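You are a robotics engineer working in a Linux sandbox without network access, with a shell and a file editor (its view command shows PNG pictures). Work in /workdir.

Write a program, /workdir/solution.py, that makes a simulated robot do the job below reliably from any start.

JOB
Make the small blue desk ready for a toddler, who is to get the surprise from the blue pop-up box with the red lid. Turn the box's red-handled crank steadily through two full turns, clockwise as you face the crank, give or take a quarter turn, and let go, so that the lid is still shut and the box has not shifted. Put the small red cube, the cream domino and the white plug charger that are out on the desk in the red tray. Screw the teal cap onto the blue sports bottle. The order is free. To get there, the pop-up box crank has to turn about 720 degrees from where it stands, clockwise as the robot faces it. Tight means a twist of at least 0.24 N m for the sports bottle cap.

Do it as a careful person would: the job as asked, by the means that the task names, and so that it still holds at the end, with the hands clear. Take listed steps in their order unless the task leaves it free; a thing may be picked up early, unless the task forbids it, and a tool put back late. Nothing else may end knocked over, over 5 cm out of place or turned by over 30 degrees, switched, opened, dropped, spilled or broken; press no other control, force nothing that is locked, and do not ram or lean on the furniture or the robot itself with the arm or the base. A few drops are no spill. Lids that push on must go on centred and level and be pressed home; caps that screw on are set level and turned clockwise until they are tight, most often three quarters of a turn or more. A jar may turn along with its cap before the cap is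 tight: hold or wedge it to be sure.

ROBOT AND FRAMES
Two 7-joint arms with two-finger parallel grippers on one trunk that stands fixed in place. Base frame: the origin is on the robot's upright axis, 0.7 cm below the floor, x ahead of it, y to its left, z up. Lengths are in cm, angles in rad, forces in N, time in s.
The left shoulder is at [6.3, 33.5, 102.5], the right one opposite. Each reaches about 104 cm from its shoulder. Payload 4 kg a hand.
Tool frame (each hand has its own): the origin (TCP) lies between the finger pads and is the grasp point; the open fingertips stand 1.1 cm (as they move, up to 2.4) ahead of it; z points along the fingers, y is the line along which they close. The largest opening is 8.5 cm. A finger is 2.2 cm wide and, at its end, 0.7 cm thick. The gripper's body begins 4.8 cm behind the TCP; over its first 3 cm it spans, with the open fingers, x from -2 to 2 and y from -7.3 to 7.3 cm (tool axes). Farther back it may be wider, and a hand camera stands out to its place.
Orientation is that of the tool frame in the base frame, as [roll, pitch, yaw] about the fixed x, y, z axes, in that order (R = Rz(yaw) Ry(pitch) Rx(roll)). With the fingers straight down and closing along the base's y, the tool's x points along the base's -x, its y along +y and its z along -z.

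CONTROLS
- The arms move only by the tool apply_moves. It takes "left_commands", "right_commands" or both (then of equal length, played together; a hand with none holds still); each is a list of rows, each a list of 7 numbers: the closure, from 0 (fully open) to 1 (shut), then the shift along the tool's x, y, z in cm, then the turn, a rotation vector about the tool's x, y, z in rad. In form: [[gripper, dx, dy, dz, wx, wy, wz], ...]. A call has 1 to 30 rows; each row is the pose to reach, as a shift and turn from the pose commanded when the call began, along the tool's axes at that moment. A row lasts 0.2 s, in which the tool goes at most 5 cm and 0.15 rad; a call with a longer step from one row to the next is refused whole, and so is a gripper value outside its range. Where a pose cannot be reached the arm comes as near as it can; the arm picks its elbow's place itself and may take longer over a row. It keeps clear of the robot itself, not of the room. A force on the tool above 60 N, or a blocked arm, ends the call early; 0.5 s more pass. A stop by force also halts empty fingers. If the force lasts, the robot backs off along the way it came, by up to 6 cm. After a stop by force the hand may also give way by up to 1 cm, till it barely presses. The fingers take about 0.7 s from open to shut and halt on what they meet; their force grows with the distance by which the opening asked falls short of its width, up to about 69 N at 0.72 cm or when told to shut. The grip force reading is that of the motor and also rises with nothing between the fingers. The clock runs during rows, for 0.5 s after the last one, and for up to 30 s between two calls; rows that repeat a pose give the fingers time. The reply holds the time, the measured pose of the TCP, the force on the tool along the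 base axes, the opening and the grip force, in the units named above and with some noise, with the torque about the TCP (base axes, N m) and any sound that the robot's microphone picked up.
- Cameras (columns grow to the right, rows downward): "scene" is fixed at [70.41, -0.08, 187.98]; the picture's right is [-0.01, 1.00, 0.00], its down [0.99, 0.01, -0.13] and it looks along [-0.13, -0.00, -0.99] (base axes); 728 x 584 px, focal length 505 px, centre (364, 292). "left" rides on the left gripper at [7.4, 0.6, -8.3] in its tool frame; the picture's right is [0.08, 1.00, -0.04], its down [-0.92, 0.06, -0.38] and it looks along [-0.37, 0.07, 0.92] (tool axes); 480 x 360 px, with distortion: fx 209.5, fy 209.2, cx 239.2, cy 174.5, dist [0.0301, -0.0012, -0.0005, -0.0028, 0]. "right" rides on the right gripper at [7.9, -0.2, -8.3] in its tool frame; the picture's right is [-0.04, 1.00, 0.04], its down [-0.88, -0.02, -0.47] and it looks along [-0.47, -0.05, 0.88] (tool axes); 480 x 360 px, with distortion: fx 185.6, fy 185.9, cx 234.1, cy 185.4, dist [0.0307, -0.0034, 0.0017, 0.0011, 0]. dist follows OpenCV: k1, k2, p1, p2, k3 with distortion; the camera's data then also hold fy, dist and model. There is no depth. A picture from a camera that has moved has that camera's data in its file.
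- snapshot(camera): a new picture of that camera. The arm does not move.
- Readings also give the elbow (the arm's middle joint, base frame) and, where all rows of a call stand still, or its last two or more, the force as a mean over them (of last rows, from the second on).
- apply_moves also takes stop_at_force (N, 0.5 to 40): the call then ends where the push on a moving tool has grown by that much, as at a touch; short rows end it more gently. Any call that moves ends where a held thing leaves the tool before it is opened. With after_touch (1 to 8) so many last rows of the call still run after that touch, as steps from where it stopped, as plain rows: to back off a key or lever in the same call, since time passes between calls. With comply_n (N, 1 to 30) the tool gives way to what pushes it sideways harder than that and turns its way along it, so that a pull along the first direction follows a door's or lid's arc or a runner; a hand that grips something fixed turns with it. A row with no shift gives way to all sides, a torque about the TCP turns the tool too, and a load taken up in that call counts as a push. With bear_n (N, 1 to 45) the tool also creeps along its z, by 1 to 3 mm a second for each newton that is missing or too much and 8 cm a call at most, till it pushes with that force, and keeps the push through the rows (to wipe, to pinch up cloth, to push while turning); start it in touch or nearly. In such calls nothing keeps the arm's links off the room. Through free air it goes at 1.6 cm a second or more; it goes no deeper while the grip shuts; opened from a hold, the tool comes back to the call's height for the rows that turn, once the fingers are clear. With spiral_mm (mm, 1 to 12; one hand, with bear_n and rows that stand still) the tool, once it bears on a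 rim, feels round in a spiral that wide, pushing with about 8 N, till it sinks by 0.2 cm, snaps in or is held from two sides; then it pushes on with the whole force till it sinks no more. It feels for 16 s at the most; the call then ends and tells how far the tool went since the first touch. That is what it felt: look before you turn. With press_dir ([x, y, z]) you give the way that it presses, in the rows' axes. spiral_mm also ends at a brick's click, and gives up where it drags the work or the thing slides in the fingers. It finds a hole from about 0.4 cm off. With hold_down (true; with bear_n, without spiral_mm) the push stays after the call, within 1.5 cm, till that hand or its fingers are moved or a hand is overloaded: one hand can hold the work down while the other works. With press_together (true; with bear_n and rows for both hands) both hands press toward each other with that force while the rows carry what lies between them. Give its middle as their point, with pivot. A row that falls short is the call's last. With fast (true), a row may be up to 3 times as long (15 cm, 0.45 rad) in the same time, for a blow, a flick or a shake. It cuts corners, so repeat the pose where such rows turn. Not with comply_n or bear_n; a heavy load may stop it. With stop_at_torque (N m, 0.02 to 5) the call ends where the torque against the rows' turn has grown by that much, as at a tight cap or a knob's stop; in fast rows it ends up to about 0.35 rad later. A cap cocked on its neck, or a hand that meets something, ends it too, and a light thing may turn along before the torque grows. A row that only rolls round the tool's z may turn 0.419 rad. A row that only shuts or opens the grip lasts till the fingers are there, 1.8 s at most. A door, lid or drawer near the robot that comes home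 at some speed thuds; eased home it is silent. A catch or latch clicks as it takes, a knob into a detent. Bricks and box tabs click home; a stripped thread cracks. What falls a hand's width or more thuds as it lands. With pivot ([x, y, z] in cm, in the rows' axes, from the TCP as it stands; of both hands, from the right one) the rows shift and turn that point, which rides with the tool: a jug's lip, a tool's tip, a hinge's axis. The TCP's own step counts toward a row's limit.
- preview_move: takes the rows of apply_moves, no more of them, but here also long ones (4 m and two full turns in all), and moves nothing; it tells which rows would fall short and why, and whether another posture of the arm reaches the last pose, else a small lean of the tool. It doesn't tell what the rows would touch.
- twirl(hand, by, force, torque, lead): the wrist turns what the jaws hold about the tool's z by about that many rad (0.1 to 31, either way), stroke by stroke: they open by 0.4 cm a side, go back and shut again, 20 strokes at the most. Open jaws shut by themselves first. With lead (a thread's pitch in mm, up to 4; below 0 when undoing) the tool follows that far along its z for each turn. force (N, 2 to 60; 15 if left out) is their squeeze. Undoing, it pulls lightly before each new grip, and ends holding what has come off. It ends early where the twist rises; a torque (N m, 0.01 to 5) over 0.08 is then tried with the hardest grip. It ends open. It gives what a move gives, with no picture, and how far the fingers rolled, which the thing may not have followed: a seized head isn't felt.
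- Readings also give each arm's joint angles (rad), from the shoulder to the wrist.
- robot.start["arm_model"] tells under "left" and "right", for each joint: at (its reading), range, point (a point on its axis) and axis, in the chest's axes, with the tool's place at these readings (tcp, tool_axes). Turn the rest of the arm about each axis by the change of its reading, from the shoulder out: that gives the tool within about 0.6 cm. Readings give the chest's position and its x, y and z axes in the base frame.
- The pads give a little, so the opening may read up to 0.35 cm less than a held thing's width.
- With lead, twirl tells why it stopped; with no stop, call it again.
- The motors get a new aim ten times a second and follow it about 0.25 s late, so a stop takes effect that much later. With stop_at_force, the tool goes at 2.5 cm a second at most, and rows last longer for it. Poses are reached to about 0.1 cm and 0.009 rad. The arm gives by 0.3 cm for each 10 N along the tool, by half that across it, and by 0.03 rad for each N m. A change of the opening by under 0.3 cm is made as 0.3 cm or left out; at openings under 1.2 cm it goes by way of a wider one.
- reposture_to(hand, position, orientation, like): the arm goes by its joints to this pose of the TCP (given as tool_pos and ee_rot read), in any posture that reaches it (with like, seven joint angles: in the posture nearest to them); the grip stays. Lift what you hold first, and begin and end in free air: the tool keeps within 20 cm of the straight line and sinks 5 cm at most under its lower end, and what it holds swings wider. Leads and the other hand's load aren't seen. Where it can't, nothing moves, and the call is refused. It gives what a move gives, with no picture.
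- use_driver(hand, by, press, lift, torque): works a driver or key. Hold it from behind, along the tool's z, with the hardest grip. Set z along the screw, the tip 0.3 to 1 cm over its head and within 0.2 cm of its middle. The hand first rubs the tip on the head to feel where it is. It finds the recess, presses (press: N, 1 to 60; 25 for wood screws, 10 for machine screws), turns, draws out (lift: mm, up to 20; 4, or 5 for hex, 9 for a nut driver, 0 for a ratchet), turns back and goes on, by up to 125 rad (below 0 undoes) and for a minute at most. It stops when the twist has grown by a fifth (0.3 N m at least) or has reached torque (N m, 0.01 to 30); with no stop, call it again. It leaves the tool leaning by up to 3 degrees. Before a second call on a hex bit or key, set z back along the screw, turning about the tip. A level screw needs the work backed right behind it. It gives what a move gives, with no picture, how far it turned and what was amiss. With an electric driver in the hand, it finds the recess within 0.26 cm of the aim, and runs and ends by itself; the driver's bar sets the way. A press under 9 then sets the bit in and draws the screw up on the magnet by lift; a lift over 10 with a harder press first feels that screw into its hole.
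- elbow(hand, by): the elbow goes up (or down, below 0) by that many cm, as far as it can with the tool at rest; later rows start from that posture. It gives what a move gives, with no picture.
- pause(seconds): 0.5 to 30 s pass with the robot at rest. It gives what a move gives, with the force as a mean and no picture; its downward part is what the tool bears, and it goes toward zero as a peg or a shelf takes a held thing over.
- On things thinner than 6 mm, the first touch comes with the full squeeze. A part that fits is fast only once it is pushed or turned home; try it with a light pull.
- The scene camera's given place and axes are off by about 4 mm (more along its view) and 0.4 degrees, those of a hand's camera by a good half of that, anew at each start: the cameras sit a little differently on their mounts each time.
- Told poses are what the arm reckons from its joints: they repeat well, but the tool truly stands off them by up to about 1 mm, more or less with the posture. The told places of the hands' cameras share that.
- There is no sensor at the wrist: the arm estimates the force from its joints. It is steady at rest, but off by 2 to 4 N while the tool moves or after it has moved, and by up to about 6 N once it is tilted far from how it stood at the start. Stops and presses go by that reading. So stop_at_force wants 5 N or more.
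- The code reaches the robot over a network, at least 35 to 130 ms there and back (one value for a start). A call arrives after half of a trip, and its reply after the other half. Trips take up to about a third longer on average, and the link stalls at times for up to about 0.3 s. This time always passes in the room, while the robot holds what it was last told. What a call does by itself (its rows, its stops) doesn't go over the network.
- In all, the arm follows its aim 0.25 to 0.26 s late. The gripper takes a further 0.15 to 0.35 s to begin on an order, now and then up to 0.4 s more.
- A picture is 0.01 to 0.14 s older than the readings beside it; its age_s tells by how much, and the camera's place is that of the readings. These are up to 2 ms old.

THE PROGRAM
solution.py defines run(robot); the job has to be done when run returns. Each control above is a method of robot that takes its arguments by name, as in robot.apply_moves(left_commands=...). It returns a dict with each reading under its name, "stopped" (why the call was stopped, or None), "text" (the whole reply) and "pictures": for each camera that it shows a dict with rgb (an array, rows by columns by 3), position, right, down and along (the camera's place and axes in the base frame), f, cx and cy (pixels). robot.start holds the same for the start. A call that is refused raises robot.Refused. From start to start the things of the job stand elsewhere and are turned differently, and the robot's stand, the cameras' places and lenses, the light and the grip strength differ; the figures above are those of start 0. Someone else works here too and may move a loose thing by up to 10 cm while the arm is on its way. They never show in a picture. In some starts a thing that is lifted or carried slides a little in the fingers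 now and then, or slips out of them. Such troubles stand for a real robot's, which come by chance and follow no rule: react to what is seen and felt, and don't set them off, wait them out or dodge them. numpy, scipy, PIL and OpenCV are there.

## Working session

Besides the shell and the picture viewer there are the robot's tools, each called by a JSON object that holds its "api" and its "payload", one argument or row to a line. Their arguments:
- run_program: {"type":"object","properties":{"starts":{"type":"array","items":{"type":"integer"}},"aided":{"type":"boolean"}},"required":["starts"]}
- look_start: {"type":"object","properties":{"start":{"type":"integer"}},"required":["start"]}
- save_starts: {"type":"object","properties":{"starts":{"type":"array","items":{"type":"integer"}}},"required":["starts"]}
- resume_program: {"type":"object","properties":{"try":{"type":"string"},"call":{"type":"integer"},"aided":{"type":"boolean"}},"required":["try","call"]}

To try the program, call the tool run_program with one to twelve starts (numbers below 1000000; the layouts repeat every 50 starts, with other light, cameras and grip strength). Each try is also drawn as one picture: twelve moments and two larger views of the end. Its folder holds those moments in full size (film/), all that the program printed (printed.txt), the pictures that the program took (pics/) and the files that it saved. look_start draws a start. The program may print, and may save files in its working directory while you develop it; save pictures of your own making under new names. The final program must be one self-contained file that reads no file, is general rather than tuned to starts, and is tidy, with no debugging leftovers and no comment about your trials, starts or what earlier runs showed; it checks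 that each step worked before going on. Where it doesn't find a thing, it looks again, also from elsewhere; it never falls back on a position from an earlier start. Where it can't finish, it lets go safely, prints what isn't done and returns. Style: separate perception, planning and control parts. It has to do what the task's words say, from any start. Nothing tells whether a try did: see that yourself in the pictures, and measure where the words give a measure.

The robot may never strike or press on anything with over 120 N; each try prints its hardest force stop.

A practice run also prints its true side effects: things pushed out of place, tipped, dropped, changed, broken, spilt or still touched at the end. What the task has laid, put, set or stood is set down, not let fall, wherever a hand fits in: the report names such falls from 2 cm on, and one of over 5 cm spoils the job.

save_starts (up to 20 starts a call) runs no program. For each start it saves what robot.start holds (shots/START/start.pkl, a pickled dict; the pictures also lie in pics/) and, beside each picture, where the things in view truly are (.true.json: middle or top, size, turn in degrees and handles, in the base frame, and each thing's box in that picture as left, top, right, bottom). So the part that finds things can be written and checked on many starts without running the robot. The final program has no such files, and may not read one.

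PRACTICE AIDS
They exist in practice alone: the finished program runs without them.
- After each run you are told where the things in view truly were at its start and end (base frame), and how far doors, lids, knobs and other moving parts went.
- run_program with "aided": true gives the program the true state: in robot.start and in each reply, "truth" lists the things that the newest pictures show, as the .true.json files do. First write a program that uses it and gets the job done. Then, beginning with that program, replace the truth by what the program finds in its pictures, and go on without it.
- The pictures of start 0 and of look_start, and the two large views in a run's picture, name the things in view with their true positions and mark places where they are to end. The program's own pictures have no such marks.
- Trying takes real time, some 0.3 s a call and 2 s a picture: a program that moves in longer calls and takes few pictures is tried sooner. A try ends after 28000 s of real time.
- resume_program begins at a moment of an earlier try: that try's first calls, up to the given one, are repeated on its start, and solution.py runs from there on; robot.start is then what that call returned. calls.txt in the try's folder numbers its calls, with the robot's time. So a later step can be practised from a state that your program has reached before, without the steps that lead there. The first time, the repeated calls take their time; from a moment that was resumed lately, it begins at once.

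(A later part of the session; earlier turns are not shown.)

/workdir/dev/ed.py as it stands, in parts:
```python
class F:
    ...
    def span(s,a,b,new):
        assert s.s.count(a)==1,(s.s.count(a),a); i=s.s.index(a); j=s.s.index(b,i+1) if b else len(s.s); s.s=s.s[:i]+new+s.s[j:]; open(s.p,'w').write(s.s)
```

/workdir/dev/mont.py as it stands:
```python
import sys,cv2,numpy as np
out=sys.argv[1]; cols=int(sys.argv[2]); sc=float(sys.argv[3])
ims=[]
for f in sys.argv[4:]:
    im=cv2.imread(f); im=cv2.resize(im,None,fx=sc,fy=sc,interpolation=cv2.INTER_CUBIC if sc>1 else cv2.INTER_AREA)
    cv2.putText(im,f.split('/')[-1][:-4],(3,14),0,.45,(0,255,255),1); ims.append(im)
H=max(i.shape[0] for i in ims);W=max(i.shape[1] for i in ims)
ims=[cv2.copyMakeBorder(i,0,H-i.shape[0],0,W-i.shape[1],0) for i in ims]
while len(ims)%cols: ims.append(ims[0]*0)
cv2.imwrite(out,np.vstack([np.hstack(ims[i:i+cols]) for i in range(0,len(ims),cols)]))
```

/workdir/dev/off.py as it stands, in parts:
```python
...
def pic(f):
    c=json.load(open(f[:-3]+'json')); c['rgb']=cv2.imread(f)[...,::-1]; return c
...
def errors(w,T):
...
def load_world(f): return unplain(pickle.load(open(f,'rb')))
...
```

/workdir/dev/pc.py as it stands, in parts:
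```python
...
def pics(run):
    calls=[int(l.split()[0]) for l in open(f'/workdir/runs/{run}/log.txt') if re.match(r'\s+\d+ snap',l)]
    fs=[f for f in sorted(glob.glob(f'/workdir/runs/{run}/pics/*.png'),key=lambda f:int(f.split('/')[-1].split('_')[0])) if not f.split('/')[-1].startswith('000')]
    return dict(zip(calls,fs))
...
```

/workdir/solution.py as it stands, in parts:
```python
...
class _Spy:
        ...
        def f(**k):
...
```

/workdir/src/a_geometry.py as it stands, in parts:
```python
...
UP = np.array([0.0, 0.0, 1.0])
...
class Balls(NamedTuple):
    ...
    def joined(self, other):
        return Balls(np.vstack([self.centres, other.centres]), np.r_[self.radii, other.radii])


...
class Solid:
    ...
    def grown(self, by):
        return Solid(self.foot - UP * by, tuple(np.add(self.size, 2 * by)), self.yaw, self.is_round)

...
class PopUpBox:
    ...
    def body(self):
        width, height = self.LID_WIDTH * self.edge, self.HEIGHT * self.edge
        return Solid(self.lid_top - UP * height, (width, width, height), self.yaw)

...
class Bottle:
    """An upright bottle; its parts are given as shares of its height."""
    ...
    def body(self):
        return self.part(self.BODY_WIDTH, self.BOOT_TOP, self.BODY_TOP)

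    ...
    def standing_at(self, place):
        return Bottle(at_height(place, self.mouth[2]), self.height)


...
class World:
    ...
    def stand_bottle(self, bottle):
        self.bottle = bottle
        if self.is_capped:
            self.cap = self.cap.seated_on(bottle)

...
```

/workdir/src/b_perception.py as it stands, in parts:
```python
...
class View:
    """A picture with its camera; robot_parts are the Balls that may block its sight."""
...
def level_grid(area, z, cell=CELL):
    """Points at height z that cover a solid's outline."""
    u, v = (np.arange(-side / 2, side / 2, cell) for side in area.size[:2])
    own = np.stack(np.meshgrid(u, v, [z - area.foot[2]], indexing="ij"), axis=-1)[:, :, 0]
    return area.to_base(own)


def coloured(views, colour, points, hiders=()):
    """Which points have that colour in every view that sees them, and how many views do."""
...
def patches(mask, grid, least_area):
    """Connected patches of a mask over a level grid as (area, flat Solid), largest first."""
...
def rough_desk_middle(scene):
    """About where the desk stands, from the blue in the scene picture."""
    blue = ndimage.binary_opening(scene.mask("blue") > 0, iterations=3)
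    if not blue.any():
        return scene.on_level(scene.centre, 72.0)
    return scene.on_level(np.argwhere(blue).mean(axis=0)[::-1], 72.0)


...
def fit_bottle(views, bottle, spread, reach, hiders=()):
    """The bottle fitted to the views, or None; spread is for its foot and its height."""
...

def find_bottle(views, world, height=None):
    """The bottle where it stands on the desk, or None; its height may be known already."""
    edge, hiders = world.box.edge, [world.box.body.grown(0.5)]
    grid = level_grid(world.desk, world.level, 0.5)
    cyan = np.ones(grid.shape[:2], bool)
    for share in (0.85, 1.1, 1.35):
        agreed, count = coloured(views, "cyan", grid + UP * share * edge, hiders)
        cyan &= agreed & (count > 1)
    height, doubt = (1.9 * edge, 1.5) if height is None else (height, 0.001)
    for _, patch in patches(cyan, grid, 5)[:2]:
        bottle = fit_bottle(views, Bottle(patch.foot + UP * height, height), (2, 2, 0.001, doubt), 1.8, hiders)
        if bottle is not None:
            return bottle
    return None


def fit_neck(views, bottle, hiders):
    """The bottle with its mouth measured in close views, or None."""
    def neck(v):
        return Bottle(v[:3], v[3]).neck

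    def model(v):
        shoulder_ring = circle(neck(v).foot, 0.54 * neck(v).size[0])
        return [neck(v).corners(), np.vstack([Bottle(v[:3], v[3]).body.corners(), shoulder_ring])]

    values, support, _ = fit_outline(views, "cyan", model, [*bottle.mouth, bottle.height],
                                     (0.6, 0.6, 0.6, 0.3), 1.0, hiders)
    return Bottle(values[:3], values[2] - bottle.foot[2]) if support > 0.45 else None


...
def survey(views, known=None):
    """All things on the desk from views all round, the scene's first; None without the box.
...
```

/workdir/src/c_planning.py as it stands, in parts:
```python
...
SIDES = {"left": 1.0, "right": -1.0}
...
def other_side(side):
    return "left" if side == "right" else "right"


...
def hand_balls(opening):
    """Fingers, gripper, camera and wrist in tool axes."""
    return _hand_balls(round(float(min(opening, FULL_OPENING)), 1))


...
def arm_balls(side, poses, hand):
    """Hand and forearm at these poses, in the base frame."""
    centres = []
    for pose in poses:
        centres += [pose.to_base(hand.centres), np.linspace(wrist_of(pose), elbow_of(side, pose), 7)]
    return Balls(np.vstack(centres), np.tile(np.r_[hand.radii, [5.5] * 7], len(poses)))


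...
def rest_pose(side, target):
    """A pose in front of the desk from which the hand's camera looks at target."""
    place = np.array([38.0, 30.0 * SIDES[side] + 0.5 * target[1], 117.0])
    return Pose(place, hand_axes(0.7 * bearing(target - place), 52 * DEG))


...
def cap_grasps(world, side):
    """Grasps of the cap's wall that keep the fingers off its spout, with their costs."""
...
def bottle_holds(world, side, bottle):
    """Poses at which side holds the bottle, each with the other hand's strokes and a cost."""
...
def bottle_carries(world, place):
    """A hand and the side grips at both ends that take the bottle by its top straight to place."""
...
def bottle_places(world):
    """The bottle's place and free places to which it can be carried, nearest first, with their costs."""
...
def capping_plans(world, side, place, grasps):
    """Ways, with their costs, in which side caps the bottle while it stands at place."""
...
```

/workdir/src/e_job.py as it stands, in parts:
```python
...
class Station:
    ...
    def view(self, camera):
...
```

```bash
cd /workdir && sed -n 330,640p src/e_job.py; cat dev/wrap.py
```

```text
            self.bottle_home = None

    def _plan(self):
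        plans = plan_capping(self.station.world, self.is_engaged)
        if not plans:
            raise Setback("there is no place where both hands reach the bottle")
        return plans[(self.attempts // 2) % len(plans)]

    def _reach_round_bottle(self, arm, pose, *then):
        """Look at the bottle from the side and put the open fingers round it."""
        station, world = self.station, self.station.world
        arm.open_to(FULL_OPENING)
        station.travel(arm, backed_off(pose, 9), then=[pose, *then])
        doubt = 0.001 if world.is_capped else 0.5
        seen = fit_bottle([station.view(arm.side)], world.bottle, (0.5, 0.5, 0.001, doubt), 1.0,
                          [world.box.body] + (world.cap.solids() if world.is_capped else []))
        if seen is None:
            raise Setback("the bottle isn't where it was")
        pose = pose.shifted(seen.mouth - world.bottle.mouth)
        world.stand_bottle(seen)
        arm.settle(backed_off(pose, 6))
        arm.move(pose, step=0.7)

    def _carry_bottle(self, place):
        """Take the bottle by its top and carry it just over the desk."""
        station, world = self.station, self.station.world
        carries = bottle_carries(world, place)
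        if not carries:
            raise Setback("there is no clear way for the bottle")
        side, start, end = carries[0]
        arm = station.arms[side]
        self._reach_round_bottle(arm, start, end)
        top = world.cap.wall if world.is_capped else world.bottle.neck
        end = Pose(at_height(end.p, arm.pose.p[2]), end.axes)
        if self.bottle_home is None:
            self.bottle_home = world.bottle.foot
        try:
            if not arm.grip(top.size[0], 1.2):
                raise Setback("the fingers didn't close on the bottle")
            arm.carry(top)
            arm.move(arm.pose.raised(1.7), step=0.4)
            arm.move(end.raised(1.7), step=1.0)
        finally:
            if arm.load is not None:
                arm.feel(Pose(at_height(arm.pose.p, end.p[2]), end.axes), step=0.2)
            arm.open_to(FULL_OPENING)
            world.stand_bottle(world.bottle.standing_at(arm.pose.p))
            arm.move(backed_off(arm.pose, 8), step=1.0)
        station.rest(arm)

    @contextmanager
    def _holding_bottle(self, holder, plan):
        world = self.station.world
        self._reach_round_bottle(holder, plan.hold.shifted(at_height(world.bottle.foot - plan.place, 0)))
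        try:
            if not holder.grip(world.bottle.body.size[0], 0.7):
                raise Setback("the fingers didn't close on the bottle")
            holder.press_down(self.HOLDING_FORCE)
            yield
        finally:
            holder.open_to(FULL_OPENING)
            holder.move(backed_off(holder.pose, 9), step=1.0)

    def _pick_cap(self, arm, grasp):
        station, world = self.station, self.station.world
        arm.open_to(FULL_OPENING)
        station.travel(arm, grasp.above, then=[grasp.pose])
        hiders = [] if world.is_capped else tall_things(world)
        seen = fit_cap([station.view(arm.side)], world.cap, (0.7, 0.7, 0.05, 0.1, 0.1), 0.9, hiders)
        if seen is None:
            raise Setback("the cap isn't where it was")
        shift, world.cap = at_height(seen.foot - world.cap.foot, 0), seen
        arm.settle(grasp.above.shifted(shift))
        if arm.feel(grasp.pose.shifted(shift)) and arm.pose.p[2] > grasp.pose.p[2] + 0.5:
            raise Setback("the fingers met something beside the cap")
        if not arm.grip(seen.width, 0.5):
            arm.open_to(FULL_OPENING)
            raise Setback("the fingers didn't close on the cap")

    def _set_cap(self, arm, plan):
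        """Fetch the cap and set it level on the neck."""
        station, world = self.station, self.station.world
        self._pick_cap(arm, plan.grasp)
        grip = arm.pose
        with station.carrying(arm, world.cap.solids()[0], "cap"):
            if not (world.is_capped and self._resists_pull(arm)):
                arm.move(grip.raised(4), step=1.0)
                over = plan.over.shifted(at_height(world.bottle.foot - plan.place, 0))
                if not any(self._engage(arm, self._aim_cap(arm, grip, over)) for _ in range(2)):
                    raise Setback("the cap's thread didn't catch")
            arm.open_to(FULL_OPENING)
        world.cap = world.cap.seated_on(world.bottle)
        self.is_engaged, self.turned = True, 0.0
        arm.move(backed_off(arm.pose, 7).raised(1), step=1.0)

    def _engage(self, arm, over):
        """Lower the cap from 1 cm over the mouth, circling a little so that the thread finds its start.

        After a first turn a light pull tells whether it has; if not, the cap is lifted off again.
        """
        world = self.station.world
        seated = over.raised(-1 - Cap.SEAT_DEPTH * world.cap.width)
        arm.move(over.raised(0.5), step=1.5)
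        arm.settle(over)
        arm.feel(seated.raised(0.6), force=6.0, step=0.25)
        if arm.pose.p[2] < seated.p[2] + 1.0:
            arm.feel(*helix(seated.raised(0.6), 0.25, 1.2), force=10.0)
            rested = Pose(at_height(seated.p, arm.pose.p[2]), seated.axes)
            turn = [rested.swung(world.bottle.mouth, -angle) for angle in np.linspace(0, FIRST_TURN, 12)]
            arm.play([pose.raised(-0.3) for pose in turn] + turn[-1:])
            if self._resists_pull(arm):
                return True
        arm.move(Pose(at_height(arm.pose.p, over.p[2] + 0.5), arm.pose.axes), step=0.5)
        return False

    @staticmethod
    def _resists_pull(arm):
        start = arm.aim
        arm.feel(start.raised(1.6), force=10.0, step=0.25)
        if arm.pose.p[2] > start.p[2] + 1.15:
            return False
        arm.move(start, step=0.25)
        return True

    def _aim_cap(self, arm, grip, over):
        """The pose that holds the cap 1 cm over the mouth; one camera measures both."""
        station, world = self.station, self.station.world
        views, feet = [], []
        for pose in neck_views(over):
            station.travel(arm, pose, "cap")
            views.append(station.view(arm.side))
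            expected = Cap(arm.pose.to_base(grip.to_tool(world.cap.foot) * (1, 0, 1)), world.cap.width,
                           world.cap.yaw + arm.pose.azimuth - grip.azimuth)
            seen = fit_cap(views[-1:], expected, (0.4, 0.4, 0.1, 0.02, 0.1), 0.6)
            if seen is not None:
                feet.append(arm.pose.to_tool(seen.foot))
            for part in ((seen or expected).wall, (seen or expected).spout):
                views[-1].paint(views[-1].clear, part.grown(0.2).corners(), 0)
        bottle = fit_neck(views, world.bottle, [])
        if bottle is None or not feet:
            raise Setback("the neck and the cap aren't both to be seen")
        world.bottle, held = bottle, feet[-1] * (1, 0, 1)
        self.held = held
        return over.shifted(bottle.mouth + UP - over.to_base(held))

    def _screw(self, arm, holder, azimuths):
        """Turn the cap clockwise, stroke by stroke, until it has twice refused to turn on."""
        station = self.station
        centre = station.world.cap.seated_on(station.world.bottle).wall.middle
        first = side_grip(centre, azimuths[0])
        station.travel(arm, backed_off(first, 7), then=[first, side_grip(centre, azimuths[-1])])
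        refusals = 0
        try:
            while refusals < 2:
                if self.turned > self.MOST_TURN:
                    self.is_engaged = False
                    raise Setback("the cap turns without getting tight")
                arm.settle(first, step=1.0)
                if not arm.grip(station.world.cap.width, 0.5):
                    raise Setback("the fingers didn't close on the cap")
                turned, is_stuck = self._stroke(arm, holder, centre, azimuths[0] - azimuths[-1])
                self.turned += turned
                refusals = refusals + 1 if is_stuck else 0
                arm.open_to(FULL_OPENING)
        finally:
            arm.open_to(FULL_OPENING)
            arm.move(backed_off(arm.pose, 8), step=1.0)
        self.is_tight = True

    def _stroke(self, arm, holder, centre, angle):
        """One stroke; returns how far the hand turned and whether the twist stopped it."""
        start, calm = arm.aim, twist_between(arm, holder)
        for done in np.arange(5 * DEG, angle + DEG, 5 * DEG):
            pose = start.swung(centre, -done).raised(-0.2)
            arm.play([pose] * 3)
            if twist_between(arm, holder) - calm > self.TIGHT_TWIST:
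                arm.play([pose.swung(centre, 3 * DEG)] * 2)
                return done, True
        return angle, False


class Winding:
    """Turn the crank twice while the other hand keeps the box in its place."""
    GOAL, TOLERANCE = 720 * DEG, 25 * DEG
    LONGEST_RUN = 280 * DEG
    LID_FORCE = 18.0

    def __init__(self, station):
        self.station = station
        self.attempts = 0
        self.first_angle = station.world.box.crank
        self.turned = self.pushed = 0.0

    def __str__(self):
        return f"turning the crank twice (it has turned {self.turned / DEG:.0f} degrees)"

    def is_done(self):
        self._count(self.station.world.box.crank)
        return self.turned > self.GOAL - 2 * self.TOLERANCE

    def is_in_sight(self):
        return True

    def _count(self, angle):
        """The crank stands at angle, somewhere on the way that it was last pushed."""
        middle = self.turned + self.pushed / 2
        self.turned, self.pushed = middle + wrap(angle - self.first_angle - middle), 0.0

    def attempt(self):
        station, world = self.station, self.station.world
        plans = plan_cranking(world)
        if not plans:
            raise Setback("no hand reaches the crank")
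        cranking, press = plans[(self.attempts // 2) % len(plans)]
        arm, holder = station.arms[cranking.side], station.arms[other_side(cranking.side)]
        for each in (arm, holder):
            each.open_to(0.0)
        station.travel(holder, lid_press(world.box, *press).raised(5))
        station.travel(arm, cranking.lookout(world.box), then=cranking.lap(world.box))
        self._measure_box([station.view(side) for side in SIDES], 0.5)
        if not holder.feel(lid_press(world.box, *press).raised(-1.5), force=6.0):
            raise Setback("the hand didn't find the lid")
        holder.press_down(self.LID_FORCE)
        try:
            for _ in range(8):
                self._measure_box([station.view(arm.side)], 0.1)
                if self.turned > self.GOAL - self.TOLERANCE:
                    break
                left = self.GOAL - self.turned
                self._push(arm, cranking, left / np.ceil(left / self.LONGEST_RUN))
        finally:
            holder.move(holder.pose.raised(5), step=1.0)

    def _measure_box(self, views, doubt):
        world = self.station.world
        crank = find_crank(views, world.box)
        if crank is None:
            raise Setback("the crank's handle isn't to be seen")
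        box, support, _ = fit_box(views, replace(world.box, crank=crank),
                                  np.r_[np.multiply((1, 1, 1, 0.4, 0.04), doubt), 0.2], 0.8)
        if support < 0.5:
            raise Setback("the box isn't where it was")
        world.box = box
        self._count(box.crank)

    def _push(self, arm, cranking, angle):
        """Go in behind the handle, push it on by angle at an even pace and come out again."""
        box = self.station.world.box
        behind = box.crank - 30 * DEG
        arm.settle(cranking.entry(box))
        if arm.feel(cranking.pose(box, behind), force=6.0):
            raise Setback("the fingers met the crank on their way in")
        self.pushed = angle
        arm.move(*(cranking.pose(box, each) for each in np.arange(behind, box.crank + angle, 5.2 * DEG)))
        box = replace(box, crank=box.crank + angle)
        arm.move(cranking.pose(box, box.crank - 15 * DEG), cranking.lap(box)[0], cranking.entry(box), step=1.0)
        arm.move(cranking.lookout(box))


def work_through(station, tasks, most_attempts=6):
    """Attempt the open tasks, looking at the desk anew after each attempt."""
    while True:
        waiting = [task for task in tasks if not task.is_done() and task.attempts < most_attempts]
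        if not waiting:
            return
        task = min(waiting, key=lambda each: each.attempts // 3)
        try:
            if not task.is_in_sight():
                station.look_from_elsewhere()
            if not task.is_in_sight():
                task.attempts += 2
                raise Setback("not all that it needs is to be seen")
            if not task.is_done():
                task.attempt()
        except Setback as setback:
            print(f"Setback in {task}: {setback}.")
        task.attempts += 1
        station.rest(*station.arms.values())
        station.look_round()


def run(robot):
    station = Station(robot)
    tasks = None
    try:
        station.rest(*station.arms.values())
        try:
            station.look_round()
        except Setback:
            station.look_from_elsewhere()
        tasks = [Stowing(station, name) for name in ITEM_NAMES] + [Capping(station), Winding(station)]
        work_through(station, tasks)
    except Setback as setback:
        print(f"Stopped: {setback}.")
    undone = ["the whole job"] if tasks is None else [str(task) for task in tasks if not task.is_done()]
    print(f"Not done: {'; '.join(undone)}." if undone else "The desk is ready.")


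# ---- development wrapper ----
import json as _json, pickle as _pickle, time as _time, traceback as _tb, sys as _sys
np.set_printoptions(precision=2,suppress=True,linewidth=200)
_T={}; _W={}; _LOG=[None]; _N=[0]
def log(*a): print(*a,file=_LOG[0],flush=True)
@@OFF@@
def _state(n):
    t=_T.get(n)
    if not t: return '-'
    return f"{t['centre']} y{t.get('yaw')} t{t.get('tilt')} z{t.get('foot_top_z',[0])[0]}" if 'now' not in t else f"{t['centre']} now {t['now']}"
class _Spy:
    def __init__(s,r):
        s.r=r; s.Refused=r.Refused; s.start=r.start
        if len(s.start.get('pictures',{}))<3 or 'left_tool_pos' not in s.start:
            s.start=dict(r.pause(seconds=.5)); s.start['pictures']={c:r.snapshot(camera=c)['pictures'][c] for c in ('scene','left','right')}
        s.note(s.start)
    def note(s,rep):
        for t in rep.get('truth') or []:
            n=t['name']+('_top' if 'top' in t else ''); _T[n]=t; o=_W.setdefault(n,t)
            if 'centre' not in t: continue
            held=any(rep.get(h+'_grasp_force',0)>20 and rep[h+'_gripper_width']>.5 and apart(rep[h+'_tool_pos'],t['centre'])<3.5 for h in SIDES)
            if np.linalg.norm(np.subtract(o['centre'],t['centre']))>.19:
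                if not held and not n.endswith('_top') and 'crank' not in n: log('@',_N[0],n,'moved',np.subtract(t['centre'],o['centre']),'tilt',t.get('tilt'))
                _W[n]=t
    def __getattr__(s,n):
        def f(**k):
            who='<'.join(x.name for x in _tb.extract_stack()[::-1][1:7] if x.name not in('act','play','g','<genexpr>','picture','work_through','attempt'))[:44]
            _N[0]+=1
            try: rep=getattr(s.r,n)(**k)
            except s.Refused as e: log('   ',_N[0],n,'REFUSED',e); raise
            s.note(rep)
            if n=='preview_move':
                if 'fall short' in rep['text']: log('   ',_N[0],'preview',rep['text'][:200])
            elif n=='snapshot': log('   ',_N[0],'snap',k['camera'],who)
            else:
                h=k.get('hand') or ('left' if 'left_commands' in k else 'right')
                log('   ',_N[0],h[0].upper(),who,'t',rep['clock'],rep[h+'_tool_pos'],'F',rep[h+'_wrist_force'],'Tz',rep['right_ft_torque'][2],rep['left_ft_torque'][2],'w',rep[h+'_gripper_width'],rep[h+'_grasp_force'],('J '+f1(rep[h+'_joint angles'])+' E %d'%rep[h+'_elbow'][2]) if 'travel' in who or 'repos' in who or 'elbow' in who else '',('STOP '+rep['stopped'][8:70].replace('the force on the tool changed','F')) if rep['stopped'] else '',*['SOUND %s'%rep[x] for x in rep if ('sound' in x or 'hear' in x or 'micro' in x) and rep[x]])
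            if n!='preview_move' and 'short' in rep['text']: log('   ',_N[0],'SHORT',[l for l in rep['text'].split('\n') if 'short' in l][0][:180])
            return rep
        return f
def _hook(cls,name,after):
    f=getattr(cls,name)
    def g(self,*a,**k):
        t=_time.process_time()
        try: r=f(self,*a,**k)
        except Setback as e: log('!!',_N[0],name,e); raise
        try:
            m=after(self,r,*a)
            if m is not None: log('#',_N[0],name,'%.1fs'%(_time.process_time()-t),m)
        except Exception as e: log('#',_N[0],name,'(no truth)')
        return r
    setattr(cls,name,g)
def _err(s,*keys): return '|'.join(x for x in errors(s.station.world,_T).split('|') if x[:3] in keys)
def _lr(s,r,*a):
    _pickle.dump(_plain(s.world),open('world%03d.pkl'%_N[0],'wb')); _json.dump(_T,open('truth%03d.json'%_N[0],'w'))
    return errors(s.world,_T) if _T else f'{list(s.world.items)} tray {s.world.tray is not None} bottle {s.world.bottle is not None} cap {s.world.cap is not None} capped {s.world.is_capped}'
def _plain(x):
    import dataclasses
    if dataclasses.is_dataclass(x): return ('@',type(x).__name__,{f.name:_plain(getattr(x,f.name)) for f in dataclasses.fields(x)})
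    if isinstance(x,dict): return {k:_plain(v) for k,v in x.items()}
    if isinstance(x,list): return [_plain(v) for v in x]
    return x
def _tl(p): return 'az %d tilt %d'%(p.azimuth/DEG,np.arccos(min(1,-p.axes[2,2]))/DEG)
_hook(Station,'look_round',_lr)
_hook(Stowing,'_follow',lambda s,r,*a:_err(s,s.name[:3]))
_hook(Stowing,'_touch_desk',lambda s,r,*a:_err(s,'lev'))
_hook(Stowing,'_find_tray',lambda s,r,*a:f1((r.outer.foot-_T['domino tray']['centre'])[:2]))
_hook(Stowing,'_pick',lambda s,r,*a:f'{s.name} {r.side} {_tl(r.pose)} w {r.width} of {r.opening:.1f}')
_hook(Stowing,'_set_down',lambda s,r,*a:_err(s,s.name[:3])+' '+_state(NAMES[s.name]))
_cb=lambda s,r,*a:'cap '+_state('sports bottle cap')+' bot '+_state('sports bottle')
_hook(Capping,'_reach_round_bottle',lambda s,r,*a:_err(s,'bot')+' '+_tl(a[1]))
_hook(Capping,'_carry_bottle',_cb)
_hook(Capping,'_pick_cap',lambda s,r,*a:_err(s,'cap')+' '+_tl(a[0].pose))
_hook(Capping,'_aim_cap',lambda s,r,*a:_err(s,'bot')+' held '+str(s.held)+' true '+str(a[0].pose.to_tool(tcap(_T['sports bottle cap']).foot))+' miss '+str(r.to_base(a[0].pose.to_tool(tcap(_T['sports bottle cap']).foot))-at_height(_T['sports bottle']['centre'],_T['sports bottle']['foot_top_z'][1]+1))+' tilt %s'%_T['sports bottle cap']['tilt'])
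_hook(Capping,'_engage',lambda s,r,*a:str(r)+' '+_cb(s,r))
_hook(Capping,'_stroke',lambda s,r,*a:'%d %s '%(r[0]/DEG,r[1])+('rel %d '%((_T['sports bottle cap']['yaw']-_T['sports bottle']['yaw'])%360)+_cb(s,r) if _T else ''))
_hook(Winding,'_measure_box',lambda s,r,*a:'turned %d '%(s.turned/DEG)+(_err(s,'hdl')+' crank %s lid '%_T['pop-up box crank']['now']+_state('pop-up box lid') if _T else f1(s.station.world.box.lid_top)))
for _c in (Stowing,Capping,Winding): _hook(_c,'attempt',lambda s,r:str(s))
_wt=work_through
def work_through(station,tasks,**k):
    log('offsets',station.camera_offsets); _pickle.dump(station.camera_offsets,open('offsets.pkl','wb'))
    _wt(station,[t for t,c in zip(tasks,'dhucw') if c in ONLY],**k)
_run=run
def run(robot):
    _LOG[0]=open('log.txt','w')
    try: _run(_Spy(robot))
    except Exception: log(_tb.format_exc()); raise
```

```bash
cd /workdir && cat dev/t9.py; echo ------; cat dev/off.py; echo -----; cat dev/t8.py; echo ----; cat dev/pc.py; cat dev/ed.py; ls runs | tail -30; ls dev
```

```text
exec(open('/workdir/dev/off.py').read()); sys.path.append('dev'); from pc import pics
P=pics('021_start15'); V=[View(pic(P[i])) for i in (376,377,378)]; w=load_world('runs/021_start15/world378.pkl'); b=load_world('runs/021_start15/world005.pkl').bottle
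_f=fit_outline
def fit_outline(*a,**k):
    r=_f(*a,**k); print(a[1],a[3],r[:2]); return r
for v in V: v.desk_outline=w.outline()
print(find_bottle(V,w,b.height),find_bottle(V,w),b.mouth,b.height)
cv2.imwrite('v/a.png',grid_of([crop(v,[b.neck.corners(),b.body.corners()],b.body.middle,2,mask=m) for m in (None,'cyan') for v in V],3))
------
import sys,json,glob,time,os
exec('\n'.join(open('/workdir/src/'+f).read() for f in sorted(os.listdir('/workdir/src')) if f.endswith('.py')))
np.set_printoptions(precision=2,suppress=True,linewidth=200)
def pic(f):
    c=json.load(open(f[:-3]+'json')); c['rgb']=cv2.imread(f)[...,::-1]; return c
def tcap(t):
    y=t['yaw']*DEG
    return Cap(at_height(np.array(t['centre'])-heading(y)*(t['size'][0]-t['size'][1])/2,t['foot_top_z'][0]),t['size'][1],y)
NAMES={'cube':'cube block','domino':'domino','charger':'plug charger'}
def f1(*a): return ' '.join('%.1f'%x for x in np.hstack(a))
def errors(w,T):
    o=[]
    L=T.get('pop-up box lid'); C=T.get('pop-up box crank')
    o.append('lev '+f1(w.level-T['domino tray']['foot_top_z'][0]))
    if L: o.append('lid '+f1(w.box.lid_top-L['centre']))
    if C: o.append('hdl '+f1(w.box.handle-C['handles'][0],(w.box.yaw-bearing(C['axis']))/DEG))
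    t=T.get('sports bottle')
    if t: o.append('bot '+(f1(w.bottle.mouth-at_height(t['centre'],t['foot_top_z'][1])) if w.bottle else 'NONE'))
    t=T.get('sports bottle cap')
    if t: o.append('cap '+(f1((w.cap.foot-tcap(t).foot)[:2])+' %d'%(wrap(w.cap.yaw-tcap(t).yaw)/DEG) if w.cap else 'NONE'))
    t=T['domino tray']
    o.append('tray '+(f1((w.tray.outer.foot-t['centre'])[:2],w.tray.outer.size[0]-t['size'][0],wrap(2*(w.tray.outer.yaw-t['yaw']*DEG))/2/DEG) if w.tray else 'NONE'))
    for n,k in (('cube',4),('domino',2),('charger',1)):
        t=T.get(NAMES[n]); i=w.items.get(n)
        if t: o.append(n[:3]+' '+(f1((i.whole.foot-t['centre'])[:2],i.whole.size[2]-t['size'][2])+' %d'%(wrap(k*(i.body.yaw-t['yaw']*DEG))/k/DEG) if i else 'NONE'))
    return '|'.join(o)
def draw(v,parts,sc=1,col=(0,255,255),im=None):
    if im is None: im=cv2.resize(v.rgb[...,::-1].astype(np.uint8),None,fx=sc,fy=sc,interpolation=cv2.INTER_CUBIC)
    for P in parts:
        h=cv2.convexHull((((v.project(P)+.5)*sc-.5)*8).astype(np.int32)); cv2.polylines(im,[h],True,col,1,cv2.LINE_AA,3)
    return im
import pickle
def unplain(x):
    if isinstance(x,tuple) and len(x)==3 and isinstance(x[0],str) and x[0]=='@': return globals()[x[1]](**{k:unplain(v) for k,v in x[2].items()})
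    if isinstance(x,dict): return {k:unplain(v) for k,v in x.items()}
    if isinstance(x,list): return [unplain(v) for v in x]
    return x
def load_world(f): return unplain(pickle.load(open(f,'rb')))
def crop(v,parts,c,sc,half=150,mask=None):
    im=None if mask is None else cv2.resize(np.dstack([np.clip(v.shade(mask)*200,0,255)]*2+[v.mask(mask)*255]).astype(np.uint8),None,fx=sc,fy=sc)
    im=draw(v,parts,sc,im=im); p=(v.project(c)*sc).astype(int); im=cv2.copyMakeBorder(im,900,900,900,900,0); p=np.clip(p,-600,np.array(im.shape[1::-1])-1200)+900
    return im[p[1]-half:p[1]+half,p[0]-half:p[0]+half]
def grid_of(ims,n):
    ims=ims+[ims[0]*0]*(-len(ims)%n); return np.vstack([np.hstack(ims[i:i+n]) for i in range(0,len(ims),n)])
-----
exec(open('/workdir/dev/off.py').read())
from multiprocessing import Pool
def one(D):
    V=[View(pic(sorted(glob.glob(D+f'/pics/*{c}.png'))[-1])) for c in ('scene','left','right')]
    w=survey(V)
    if w.cap is None: w.cap=find_cap(V[:2],w,w.desk)
    t=time.time(); P=plan_capping(w,False); t=time.time()-t
    if not P: return D+' NONE'
    p=P[0]; c=min(x[0] for x in capping_plans(w,p.side,p.place,cap_grasps(w,p.side))); tl=lambda p:'%d/%d'%(p.azimuth/DEG,round(np.arccos(-p.axes[2,2])/DEG))
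    return '%s %s lev %d %s shift %s hold %s %.2f strokes %d@%d grasp %s cost %.1f %.0fs'%(D[14:],w.bottle.foot[:2].round(),w.level,p.side,(p.place-w.bottle.foot)[:2].round(),tl(p.hold),(p.hold.p[2]-w.level)/w.bottle.height,len(p.strokes),p.strokes[0]/DEG,tl(p.grasp.pose),c,t)
for r in Pool(2).map(one,sorted(glob.glob('runs/011_*'))): print(r)
----
import sys,glob,re
def pics(run):
    calls=[int(l.split()[0]) for l in open(f'/workdir/runs/{run}/log.txt') if re.match(r'\s+\d+ snap',l)]
    fs=[f for f in sorted(glob.glob(f'/workdir/runs/{run}/pics/*.png'),key=lambda f:int(f.split('/')[-1].split('_')[0])) if not f.split('/')[-1].startswith('000')]
    return dict(zip(calls,fs))
if __name__=='__main__':
    p=pics(sys.argv[1]); print(*[p[int(c)] for c in sys.argv[2:]])
class F:
    def __init__(s,k):
        import glob; s.p=glob.glob('/workdir/src/'+k+'_*.py')[0] if len(k)==1 else k; s.s=open(s.p).read()
    def r(s,a,b):
        assert s.s.count(a)==1,(s.s.count(a),a); s.s=s.s.replace(a,b); open(s.p,'w').write(s.s)
    def span(s,a,b,new):
        assert s.s.count(a)==1,(s.s.count(a),a); i=s.s.index(a); j=s.s.index(b,i+1) if b else len(s.s); s.s=s.s[:i]+new+s.s[j:]; open(s.p,'w').write(s.s)
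011_start68
011_start8
012_start0
013_start0
014_start0
015_start0
016_start0
016_start1
016_start8
017_start0
017_start1
017_start8
018_start0
018_start1
018_start8
019_start0
019_start1
019_start8
020_start2
020_start3
020_start4
020_start5
020_start6
020_start7
021_start11
021_start13
021_start14
021_start15
021_start16
021_start9
build.py
collect.py
e1.py
e2.py
e3.py
e4.py
e5.py
e6.py
e7.py
ed.py
ev.sh
lg.sh
lib0.py
mc.py
mkw.py
mont.py
off.py
ov.py
pc.py
sum.sh
syn.py
t1.py
t2.py
t3.py
t4.py
t5.py
t6.py
t7.py
t8.py
t9.py
wrap.py
```

```bash
cd /workdir && cat > /tmp/e.py <<'EOF'
exec(open('/workdir/dev/ed.py').read())
b=F('b')
b.span('def find_bottle(views','def fit_neck','''def find_bottle(views, world, height=None):
    """The bottle where it stands on the desk, or None; its height may be known already.

    From above its cap may hide it, so the views from the hands are also asked alone.
    """
    edge, hiders = world.box.edge, [world.box.body.grown(0.5)]
    grid = level_grid(world.desk, world.level, 0.5)
    height, doubt = (1.9 * edge, 1.5) if height is None else (height, 0.001)
    for asked in (views, [view for view in views if view.on_hand]):
        cyan = np.ones(grid.shape[:2], bool)
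        for share in (0.85, 1.1, 1.35):
            agreed, count = coloured(asked, "cyan", grid + UP * share * edge, hiders)
            cyan &= agreed & (count > 1)
        for _, patch in patches(cyan, grid, 5)[:2]:
            guess = Bottle(patch.foot + UP * height, height)
            bottle = fit_bottle(asked, guess, (2, 2, 0.001, doubt), 1.8, hiders)
            if bottle is not None:
                return bottle
    return None


''')
EOF
python3 /tmp/e.py
cat > dev/reg.py <<'EOF'
# survey regression over the look_rounds of aided runs: python3 dev/reg.py glob [threshold]
exec(open('/workdir/dev/off.py').read()); sys.path.append('/workdir/dev'); from pc import pics
from multiprocessing import Pool
def views_at(run,n):
    D='/workdir/runs/'+run; P=pics(run); off=pickle.load(open(D+'/offsets.pkl','rb'))
    s0=sorted(glob.glob(D+'/pics/000*scene.png'))[0]
    mid=rough_desk_middle(View(pic(s0))); R={s:rest_pose(s,mid) for s in SIDES}
    B=arm_balls('left',[R['left']],hand_balls(8.5)).joined(arm_balls('right',[R['right']],hand_balls(8.5)))
    V=[View(pic(P[n-2+i]),B) for i in range(3)]
    for v,s in zip(V[1:],SIDES): v.eye=v.eye+R[s].axes@off[s]
    return V
def one(f):
    run=f.split('/')[-2]; n=int(f[-7:-4]); first=sorted(glob.glob(os.path.dirname(f)+'/world*.pkl'))[0]
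    T=json.load(open(f.replace('world','truth')[:-3]+'json'))
    if not T: return None
    w=survey(views_at(run,n),None if f==first else load_world(first))
    return f'{run} {n} {"C" if w.is_capped else "-"} '+errors(w,T)
if __name__=='__main__':
    fs=sorted(glob.glob('/workdir/runs/'+sys.argv[1]+'/world*.pkl'))
    for r in Pool(2).imap(one,fs):
        if r: print(r,flush=True)
EOF
time python3 dev/reg.py '02[01]_*' > /tmp/reg.txt; grep -E ' C |NONE' /tmp/reg.txt | cut -c1-220; wc -l /tmp/reg.txt
```

```text
020_start2 241 C lev 0.3|lid -0.0 -0.4 0.3|hdl 0.1 -0.2 0.1 0.2|bot -0.2 -0.1 0.1|cap -0.2 -0.1 4|tray -0.6 -0.3 0.5 0.6|cub -0.4 -1.0 -0.1 -40|dom -0.2 -0.1 0.0 0|cha -0.1 -0.3 0.0 0
020_start2 289 C lev 0.3|lid -0.1 -0.4 0.3|hdl 0.1 -0.2 0.2 0.3|bot -0.2 -0.1 0.1|cap -0.2 -0.1 4|tray -0.5 -0.3 0.5 0.6|cub -0.3 -1.1 -0.1 -40|dom -0.2 -0.1 0.0 0|cha -0.2 -0.3 0.0 0
020_start3 257 C lev 0.3|lid 0.0 -0.2 0.4|hdl 0.2 0.1 0.1 -0.3|bot -0.1 -0.2 -0.5|cap 0.1 -0.1 -6|tray 0.1 -0.3 -0.0 -0.2|cub -0.2 0.1 -0.0 -1|dom -0.0 -0.0 0.0 0|cha -0.1 -0.2 0.0 0
020_start3 304 C lev 0.3|lid 0.0 -0.2 0.4|hdl 0.2 0.0 0.2 -0.4|bot -0.0 -0.2 -0.5|cap 0.1 -0.1 -6|tray 0.1 -0.3 -0.0 -0.1|cub -0.2 0.1 -0.0 -1|dom -0.0 -0.0 0.0 0|cha -0.1 -0.2 0.0 0
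020_start4 238 C lev -0.3|lid 0.3 -0.5 -0.3|hdl 0.5 -0.2 -0.4 -0.0|bot 0.3 -0.3 -0.5|cap 0.3 -0.3 2|tray 0.1 -0.2 0.7 0.0|cub -0.5 -0.7 -0.0 -38|dom 0.4 -0.0 -0.0 0|cha 0.2 -0.2 0.1 -1
020_start4 275 C lev -0.3|lid 0.3 -0.5 -0.2|hdl 0.5 -0.2 -0.4 -0.0|bot 0.3 -0.3 -0.5|cap 0.2 -0.2 2|tray 0.2 -0.3 0.8 -0.0|cub -0.6 -0.9 -0.0 -38|dom 0.4 -0.0 -0.0 0|cha 0.2 -0.2 0.1 0
020_start4 278 C lev -0.3|lid 0.3 -0.5 -0.2|hdl 0.5 -0.2 -0.3 -0.1|bot 0.2 -0.3 -0.5|cap 0.2 -0.2 2|tray 0.1 -0.2 0.7 -0.1|cub -0.5 -0.7 -0.0 -38|dom 0.4 -0.0 -0.0 0|cha 0.2 -0.2 0.1 0
020_start4 328 C lev -0.3|lid 0.3 -0.5 -0.3|hdl 0.5 -0.2 -0.4 -0.1|bot 0.2 -0.3 -0.5|cap 0.2 -0.3 2|tray 0.1 -0.2 0.7 -0.1|cub -0.5 -0.7 -0.0 -38|dom 0.4 -0.1 -0.0 0|cha 0.2 -0.2 0.1 0
020_start5 212 C lev 0.6|lid 0.1 -0.4 0.5|hdl 0.4 -0.1 0.4 -0.5|bot -0.4 -0.1 0.2|cap -0.4 -0.0 -3|tray -0.6 -0.2 0.6 -0.5|cub -0.3 -0.2 0.1 32|dom -0.2 -0.1 0.0 0|cha -0.2 -0.0 0.0 0
020_start5 259 C lev 0.6|lid 0.1 -0.4 0.5|hdl 0.3 -0.1 0.5 -0.5|bot -0.4 -0.1 0.2|cap -0.3 -0.0 -3|tray -0.5 -0.2 0.6 -0.4|cub -0.1 -0.1 0.1 2|dom -0.2 -0.1 0.0 0|cha -0.2 -0.1 0.0 0
020_start6 371 C lev 1.0|lid -0.5 -0.3 0.8|hdl -0.2 0.0 0.7 -0.0|bot -0.9 0.1 0.6|cap -0.8 0.2 2|tray -0.9 -0.4 0.4 0.3|cub -0.7 -0.4 -0.0 -6|dom -0.7 -0.3 0.0 -1|cha -0.7 -0.3 0.1 0
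020_start6 419 C lev 1.0|lid -0.5 -0.4 0.9|hdl -0.2 0.0 0.8 0.3|bot -0.9 0.1 0.6|cap -0.8 0.2 2|tray -0.9 -0.5 0.4 0.2|cub -0.8 -0.3 -0.0 -6|dom -0.7 -0.4 0.0 0|cha -0.7 -0.3 0.1 0
020_start7 239 C lev 0.0|lid 0.2 -0.5 0.2|hdl 0.3 -0.2 -0.0 0.3|bot 0.2 -0.2 -0.3|cap 0.3 -0.3 -3|tray -0.4 -0.3 0.6 -0.4|cub -0.1 -0.2 0.1 2|dom 0.3 -0.2 0.0 -1|cha 0.0 -0.0 0.0 -1
020_start7 285 C lev 0.0|lid 0.1 -0.5 0.2|hdl 0.3 -0.1 0.0 0.1|bot 0.2 -0.2 -0.3|cap 0.2 -0.3 -3|tray -0.5 -0.2 0.6 -0.3|cub -0.3 -0.1 0.1 2|dom 0.2 -0.2 0.0 -1|cha -0.2 -0.0 0.0 -1
021_start13 270 C lev 0.1|lid 0.2 -0.2 0.3|hdl 0.4 0.1 0.1 -0.4|bot 0.6 -0.1 -0.3|cap 0.7 -0.0 4|tray -0.3 -0.0 0.4 -0.1|cub 0.2 -0.1 -0.1 2|dom 0.2 0.2 -0.0 0|cha 0.1 -0.0 0.0 0
021_start13 321 C lev 0.1|lid 0.2 -0.2 0.3|hdl 0.4 0.0 0.1 -0.0|bot 0.6 -0.2 -0.3|cap 0.7 -0.1 4|tray -0.2 -0.2 0.4 -0.1|cub 0.0 -0.2 -0.1 2|dom 0.1 0.1 -0.0 0|cha 0.1 -0.1 0.0 0
021_start14 243 C lev -0.0|lid 0.1 -0.2 -0.0|hdl 0.3 -0.0 -0.2 0.4|bot -0.1 -0.1 -0.3|cap 0.0 -0.2 -21|tray -0.6 0.1 0.4 0.0|cub 0.2 -0.3 0.0 -12|dom -0.1 0.1 0.0 0|cha -0.2 0.1 0.1 0
021_start14 291 C lev -0.0|lid 0.1 -0.2 0.0|hdl 0.3 0.1 -0.1 0.4|bot -0.0 -0.2 -0.3|cap 0.0 -0.2 -21|tray -0.6 0.1 0.4 -0.0|cub 0.4 -0.3 0.0 -2|dom -0.1 0.1 0.0 0|cha -0.2 0.2 0.1 0
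021_start15 250 C lev -0.2|lid 0.3 -0.3 -0.1|hdl 0.4 -0.1 -0.2 0.1|bot 0.4 -0.3 -0.4|cap 0.4 -0.2 4|tray -0.2 -0.2 0.8 0.6|cub 0.1 -0.2 -0.1 0|dom 0.0 -0.0 0.0 0|cha -0.1 -0.1 0.0 0
021_start15 287 C lev -0.2|lid 0.3 -0.3 -0.1|hdl 0.4 -0.1 -0.2 0.1|bot 0.4 -0.3 -0.4|cap 0.4 -0.2 4|tray -0.2 -0.2 0.8 0.6|cub 0.1 -0.2 -0.1 0|dom 0.0 0.0 0.0 0|cha -0.1 -0.0 0.0 0
021_start15 290 C lev -0.2|lid 0.3 -0.3 -0.1|hdl 0.4 -0.1 -0.2 0.1|bot 0.4 -0.3 -0.4|cap 0.5 -0.2 4|tray -0.3 0.0 0.2 0.6|cub 0.1 -0.1 -0.1 0|dom 0.0 0.0 0.0 0|cha -0.1 -0.0 0.0 0
021_start15 338 C lev -0.2|lid 0.2 -0.2 -0.1|hdl 0.3 -0.1 -0.2 -0.1|bot 0.4 -0.3 -0.4|cap 0.4 -0.2 4|tray -0.2 -0.2 0.8 0.6|cub 0.1 -0.2 -0.1 0|dom 0.0 -0.0 0.0 0|cha -0.1 -0.1 0.0 0
021_start15 375 C lev -0.2|lid 0.2 -0.2 -0.1|hdl 0.3 -0.1 -0.2 -0.1|bot 0.4 -0.3 -0.4|cap 0.4 -0.2 4|tray -0.2 -0.2 0.8 0.6|cub 0.1 -0.2 -0.1 0|dom 0.0 0.0 0.0 0|cha -0.1 -0.0 0.0 0
021_start15 378 C lev -0.2|lid 0.2 -0.2 -0.1|hdl 0.3 -0.1 -0.2 -0.1|bot 0.4 -0.3 -0.4|cap 0.4 -0.2 4|tray -0.2 -0.2 0.8 0.6|cub 0.1 -0.2 -0.1 0|dom 0.0 0.0 0.0 0|cha -0.1 -0.1 0.0 0
021_start16 253 C lev 0.3|lid 0.1 -0.3 0.3|hdl 0.3 -0.1 0.2 -0.3|bot -0.0 -0.1 -0.3|cap 0.1 -0.2 0|tray -0.4 -0.3 0.3 0.5|cub -0.2 0.1 0.1 -6|dom -0.1 -0.1 0.0 0|cha -0.0 -0.3 0.0 0
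021_start16 300 C lev 0.3|lid 0.0 -0.3 0.3|hdl 0.2 -0.1 0.2 -0.2|bot -0.0 -0.1 -0.3|cap 0.1 -0.1 0|tray -0.5 -0.3 0.3 0.4|cub -0.4 -0.1 0.1 -6|dom -0.1 -0.2 0.0 0|cha -0.1 -0.2 0.1 -1
021_start9 290 C lev 0.1|lid -0.0 0.1 0.1|hdl 0.2 0.3 -0.1 -0.2|bot -0.1 0.2 -0.2|cap 0.1 0.1 2|tray -0.6 0.0 0.9 -0.4|cub -0.5 0.4 -0.1 25|dom -0.3 0.3 0.0 0|cha -0.4 0.2 0.1 0
021_start9 341 C lev 0.1|lid 0.0 0.0 0.1|hdl 0.2 0.3 -0.1 0.0|bot -0.0 0.2 -0.2|cap 0.1 0.1 2|tray -0.6 0.0 0.9 -0.4|cub -0.5 0.4 -0.1 25|dom -0.2 0.3 0.0 0|cha -0.4 0.2 0.1 0
93 /tmp/reg.txt
real	3m25.564s
user	6m32.367s
sys	0m9.457s
```

```bash
cd /workdir && ls runs/021_start11/*.pkl; cat > /tmp/t.py <<'EOF'
exec(open('/workdir/dev/off.py').read())
fs=sorted(glob.glob('runs/021_start11/world*.pkl'))
w=load_world(fs[-1])
print(w.level,w.bottle,w.cap,w.box,w.tray,w.desk,w.clutter)
g={s:cap_grasps(w,s) for s in SIDES}; print({s:len(v) for s,v in g.items()})
for c,p in bottle_places(w):
    w2=replace(w); w2.stand_bottle(w.bottle.standing_at(p))
    print(round(c,1),p[:2].round(),'carries',len(bottle_carries(w,p)),[(s,len(bottle_holds(w2,other_side(s),w2.bottle)),len(capping_plans(w,s,p,g[s])) if g[s] else None) for s in SIDES])
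EOF
python3 /tmp/t.py; python3 dev/mont.py v/a.png 3 0.8 $(python3 dev/pc.py 021_start11 3 4 5)
```

```text
runs/021_start11/offsets.pkl
runs/021_start11/world005.pkl
runs/021_start11/world034.pkl
runs/021_start11/world060.pkl
runs/021_start11/world085.pkl
runs/021_start11/world088.pkl
runs/021_start11/world091.pkl
runs/021_start11/world094.pkl
runs/021_start11/world142.pkl
runs/021_start11/world145.pkl
runs/021_start11/world148.pkl
runs/021_start11/world151.pkl
75.38327297949917 Bottle(mouth=array([ 69.24, -36.62, 101.82]), height=np.float64(26.439631078648556)) Cap(foot=array([ 58.59, -43.45,  75.37]), width=np.float64(6.774937128366547), yaw=np.float64(4.720189318032028)) PopUpBox(lid_top=array([ 62.49, -22.61,  89.46]), edge=np.float64(13.609240502679917), yaw=np.float64(-0.02314889278273264), crank=np.float64(-0.06421783864869017)) Tray(outer=Solid(foot=array([62.37, -3.31, 75.38]), size=(np.float64(19.478216486023488), np.float64(11.193091002304666), np.float64(2.5605572429408907)), yaw=np.float64(0.2239265922387818), is_round=False)) Solid(foot=array([ 76.19, -16.04,   0.  ]), size=(np.float64(50.0537473795744), np.float64(79.25803908374712), np.float64(75.38327297949917)), yaw=np.float64(-0.024255870118699195), is_round=False) [Solid(foot=array([86.98,  7.33, 75.38]), size=(19.499998092651367, 14.500006675720215, np.float64(4.491049365884373)), yaw=1.5465405219025639, is_round=False), Solid(foot=array([95.23,  7.13, 75.38]), size=(4, np.float64(19.49999903843407), np.float64(19.73339872888588)), yaw=np.float64(-0.024255870118699195), is_round=False)]
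{'left': 3, 'right': 28}
0.0 [ 69. -37.] carries 11 [('left', 0, 0), ('right', 1, 0)]
2.3 [ 69. -41.] carries 10 [('left', 1, 0), ('right', 1, 0)]
2.3 [ 71. -40.] carries 9 [('left', 1, 0), ('right', 0, 0)]
2.3 [ 72. -39.] carries 9 [('left', 2, 0), ('right', 0, 0)]
2.7 [ 69. -45.] carries 8 [('left', 1, 0), ('right', 0, 0)]
2.7 [ 72. -44.] carries 6 [('left', 0, 0), ('right', 0, 0)]
2.7 [ 75. -42.] carries 5 [('left', 0, 0), ('right', 0, 0)]
3.0 [ 69. -49.] carries 4 [('left', 0, 0), ('right', 0, 0)]
3.0 [ 74. -48.] carries 4 [('left', 0, 0), ('right', 0, 0)]
3.0 [ 78. -45.] carries 4 [('left', 0, 0), ('right', 0, 0)]
3.3 [ 81. -48.] carries 4 [('left', 0, 0), ('right', 0, 0)]
```

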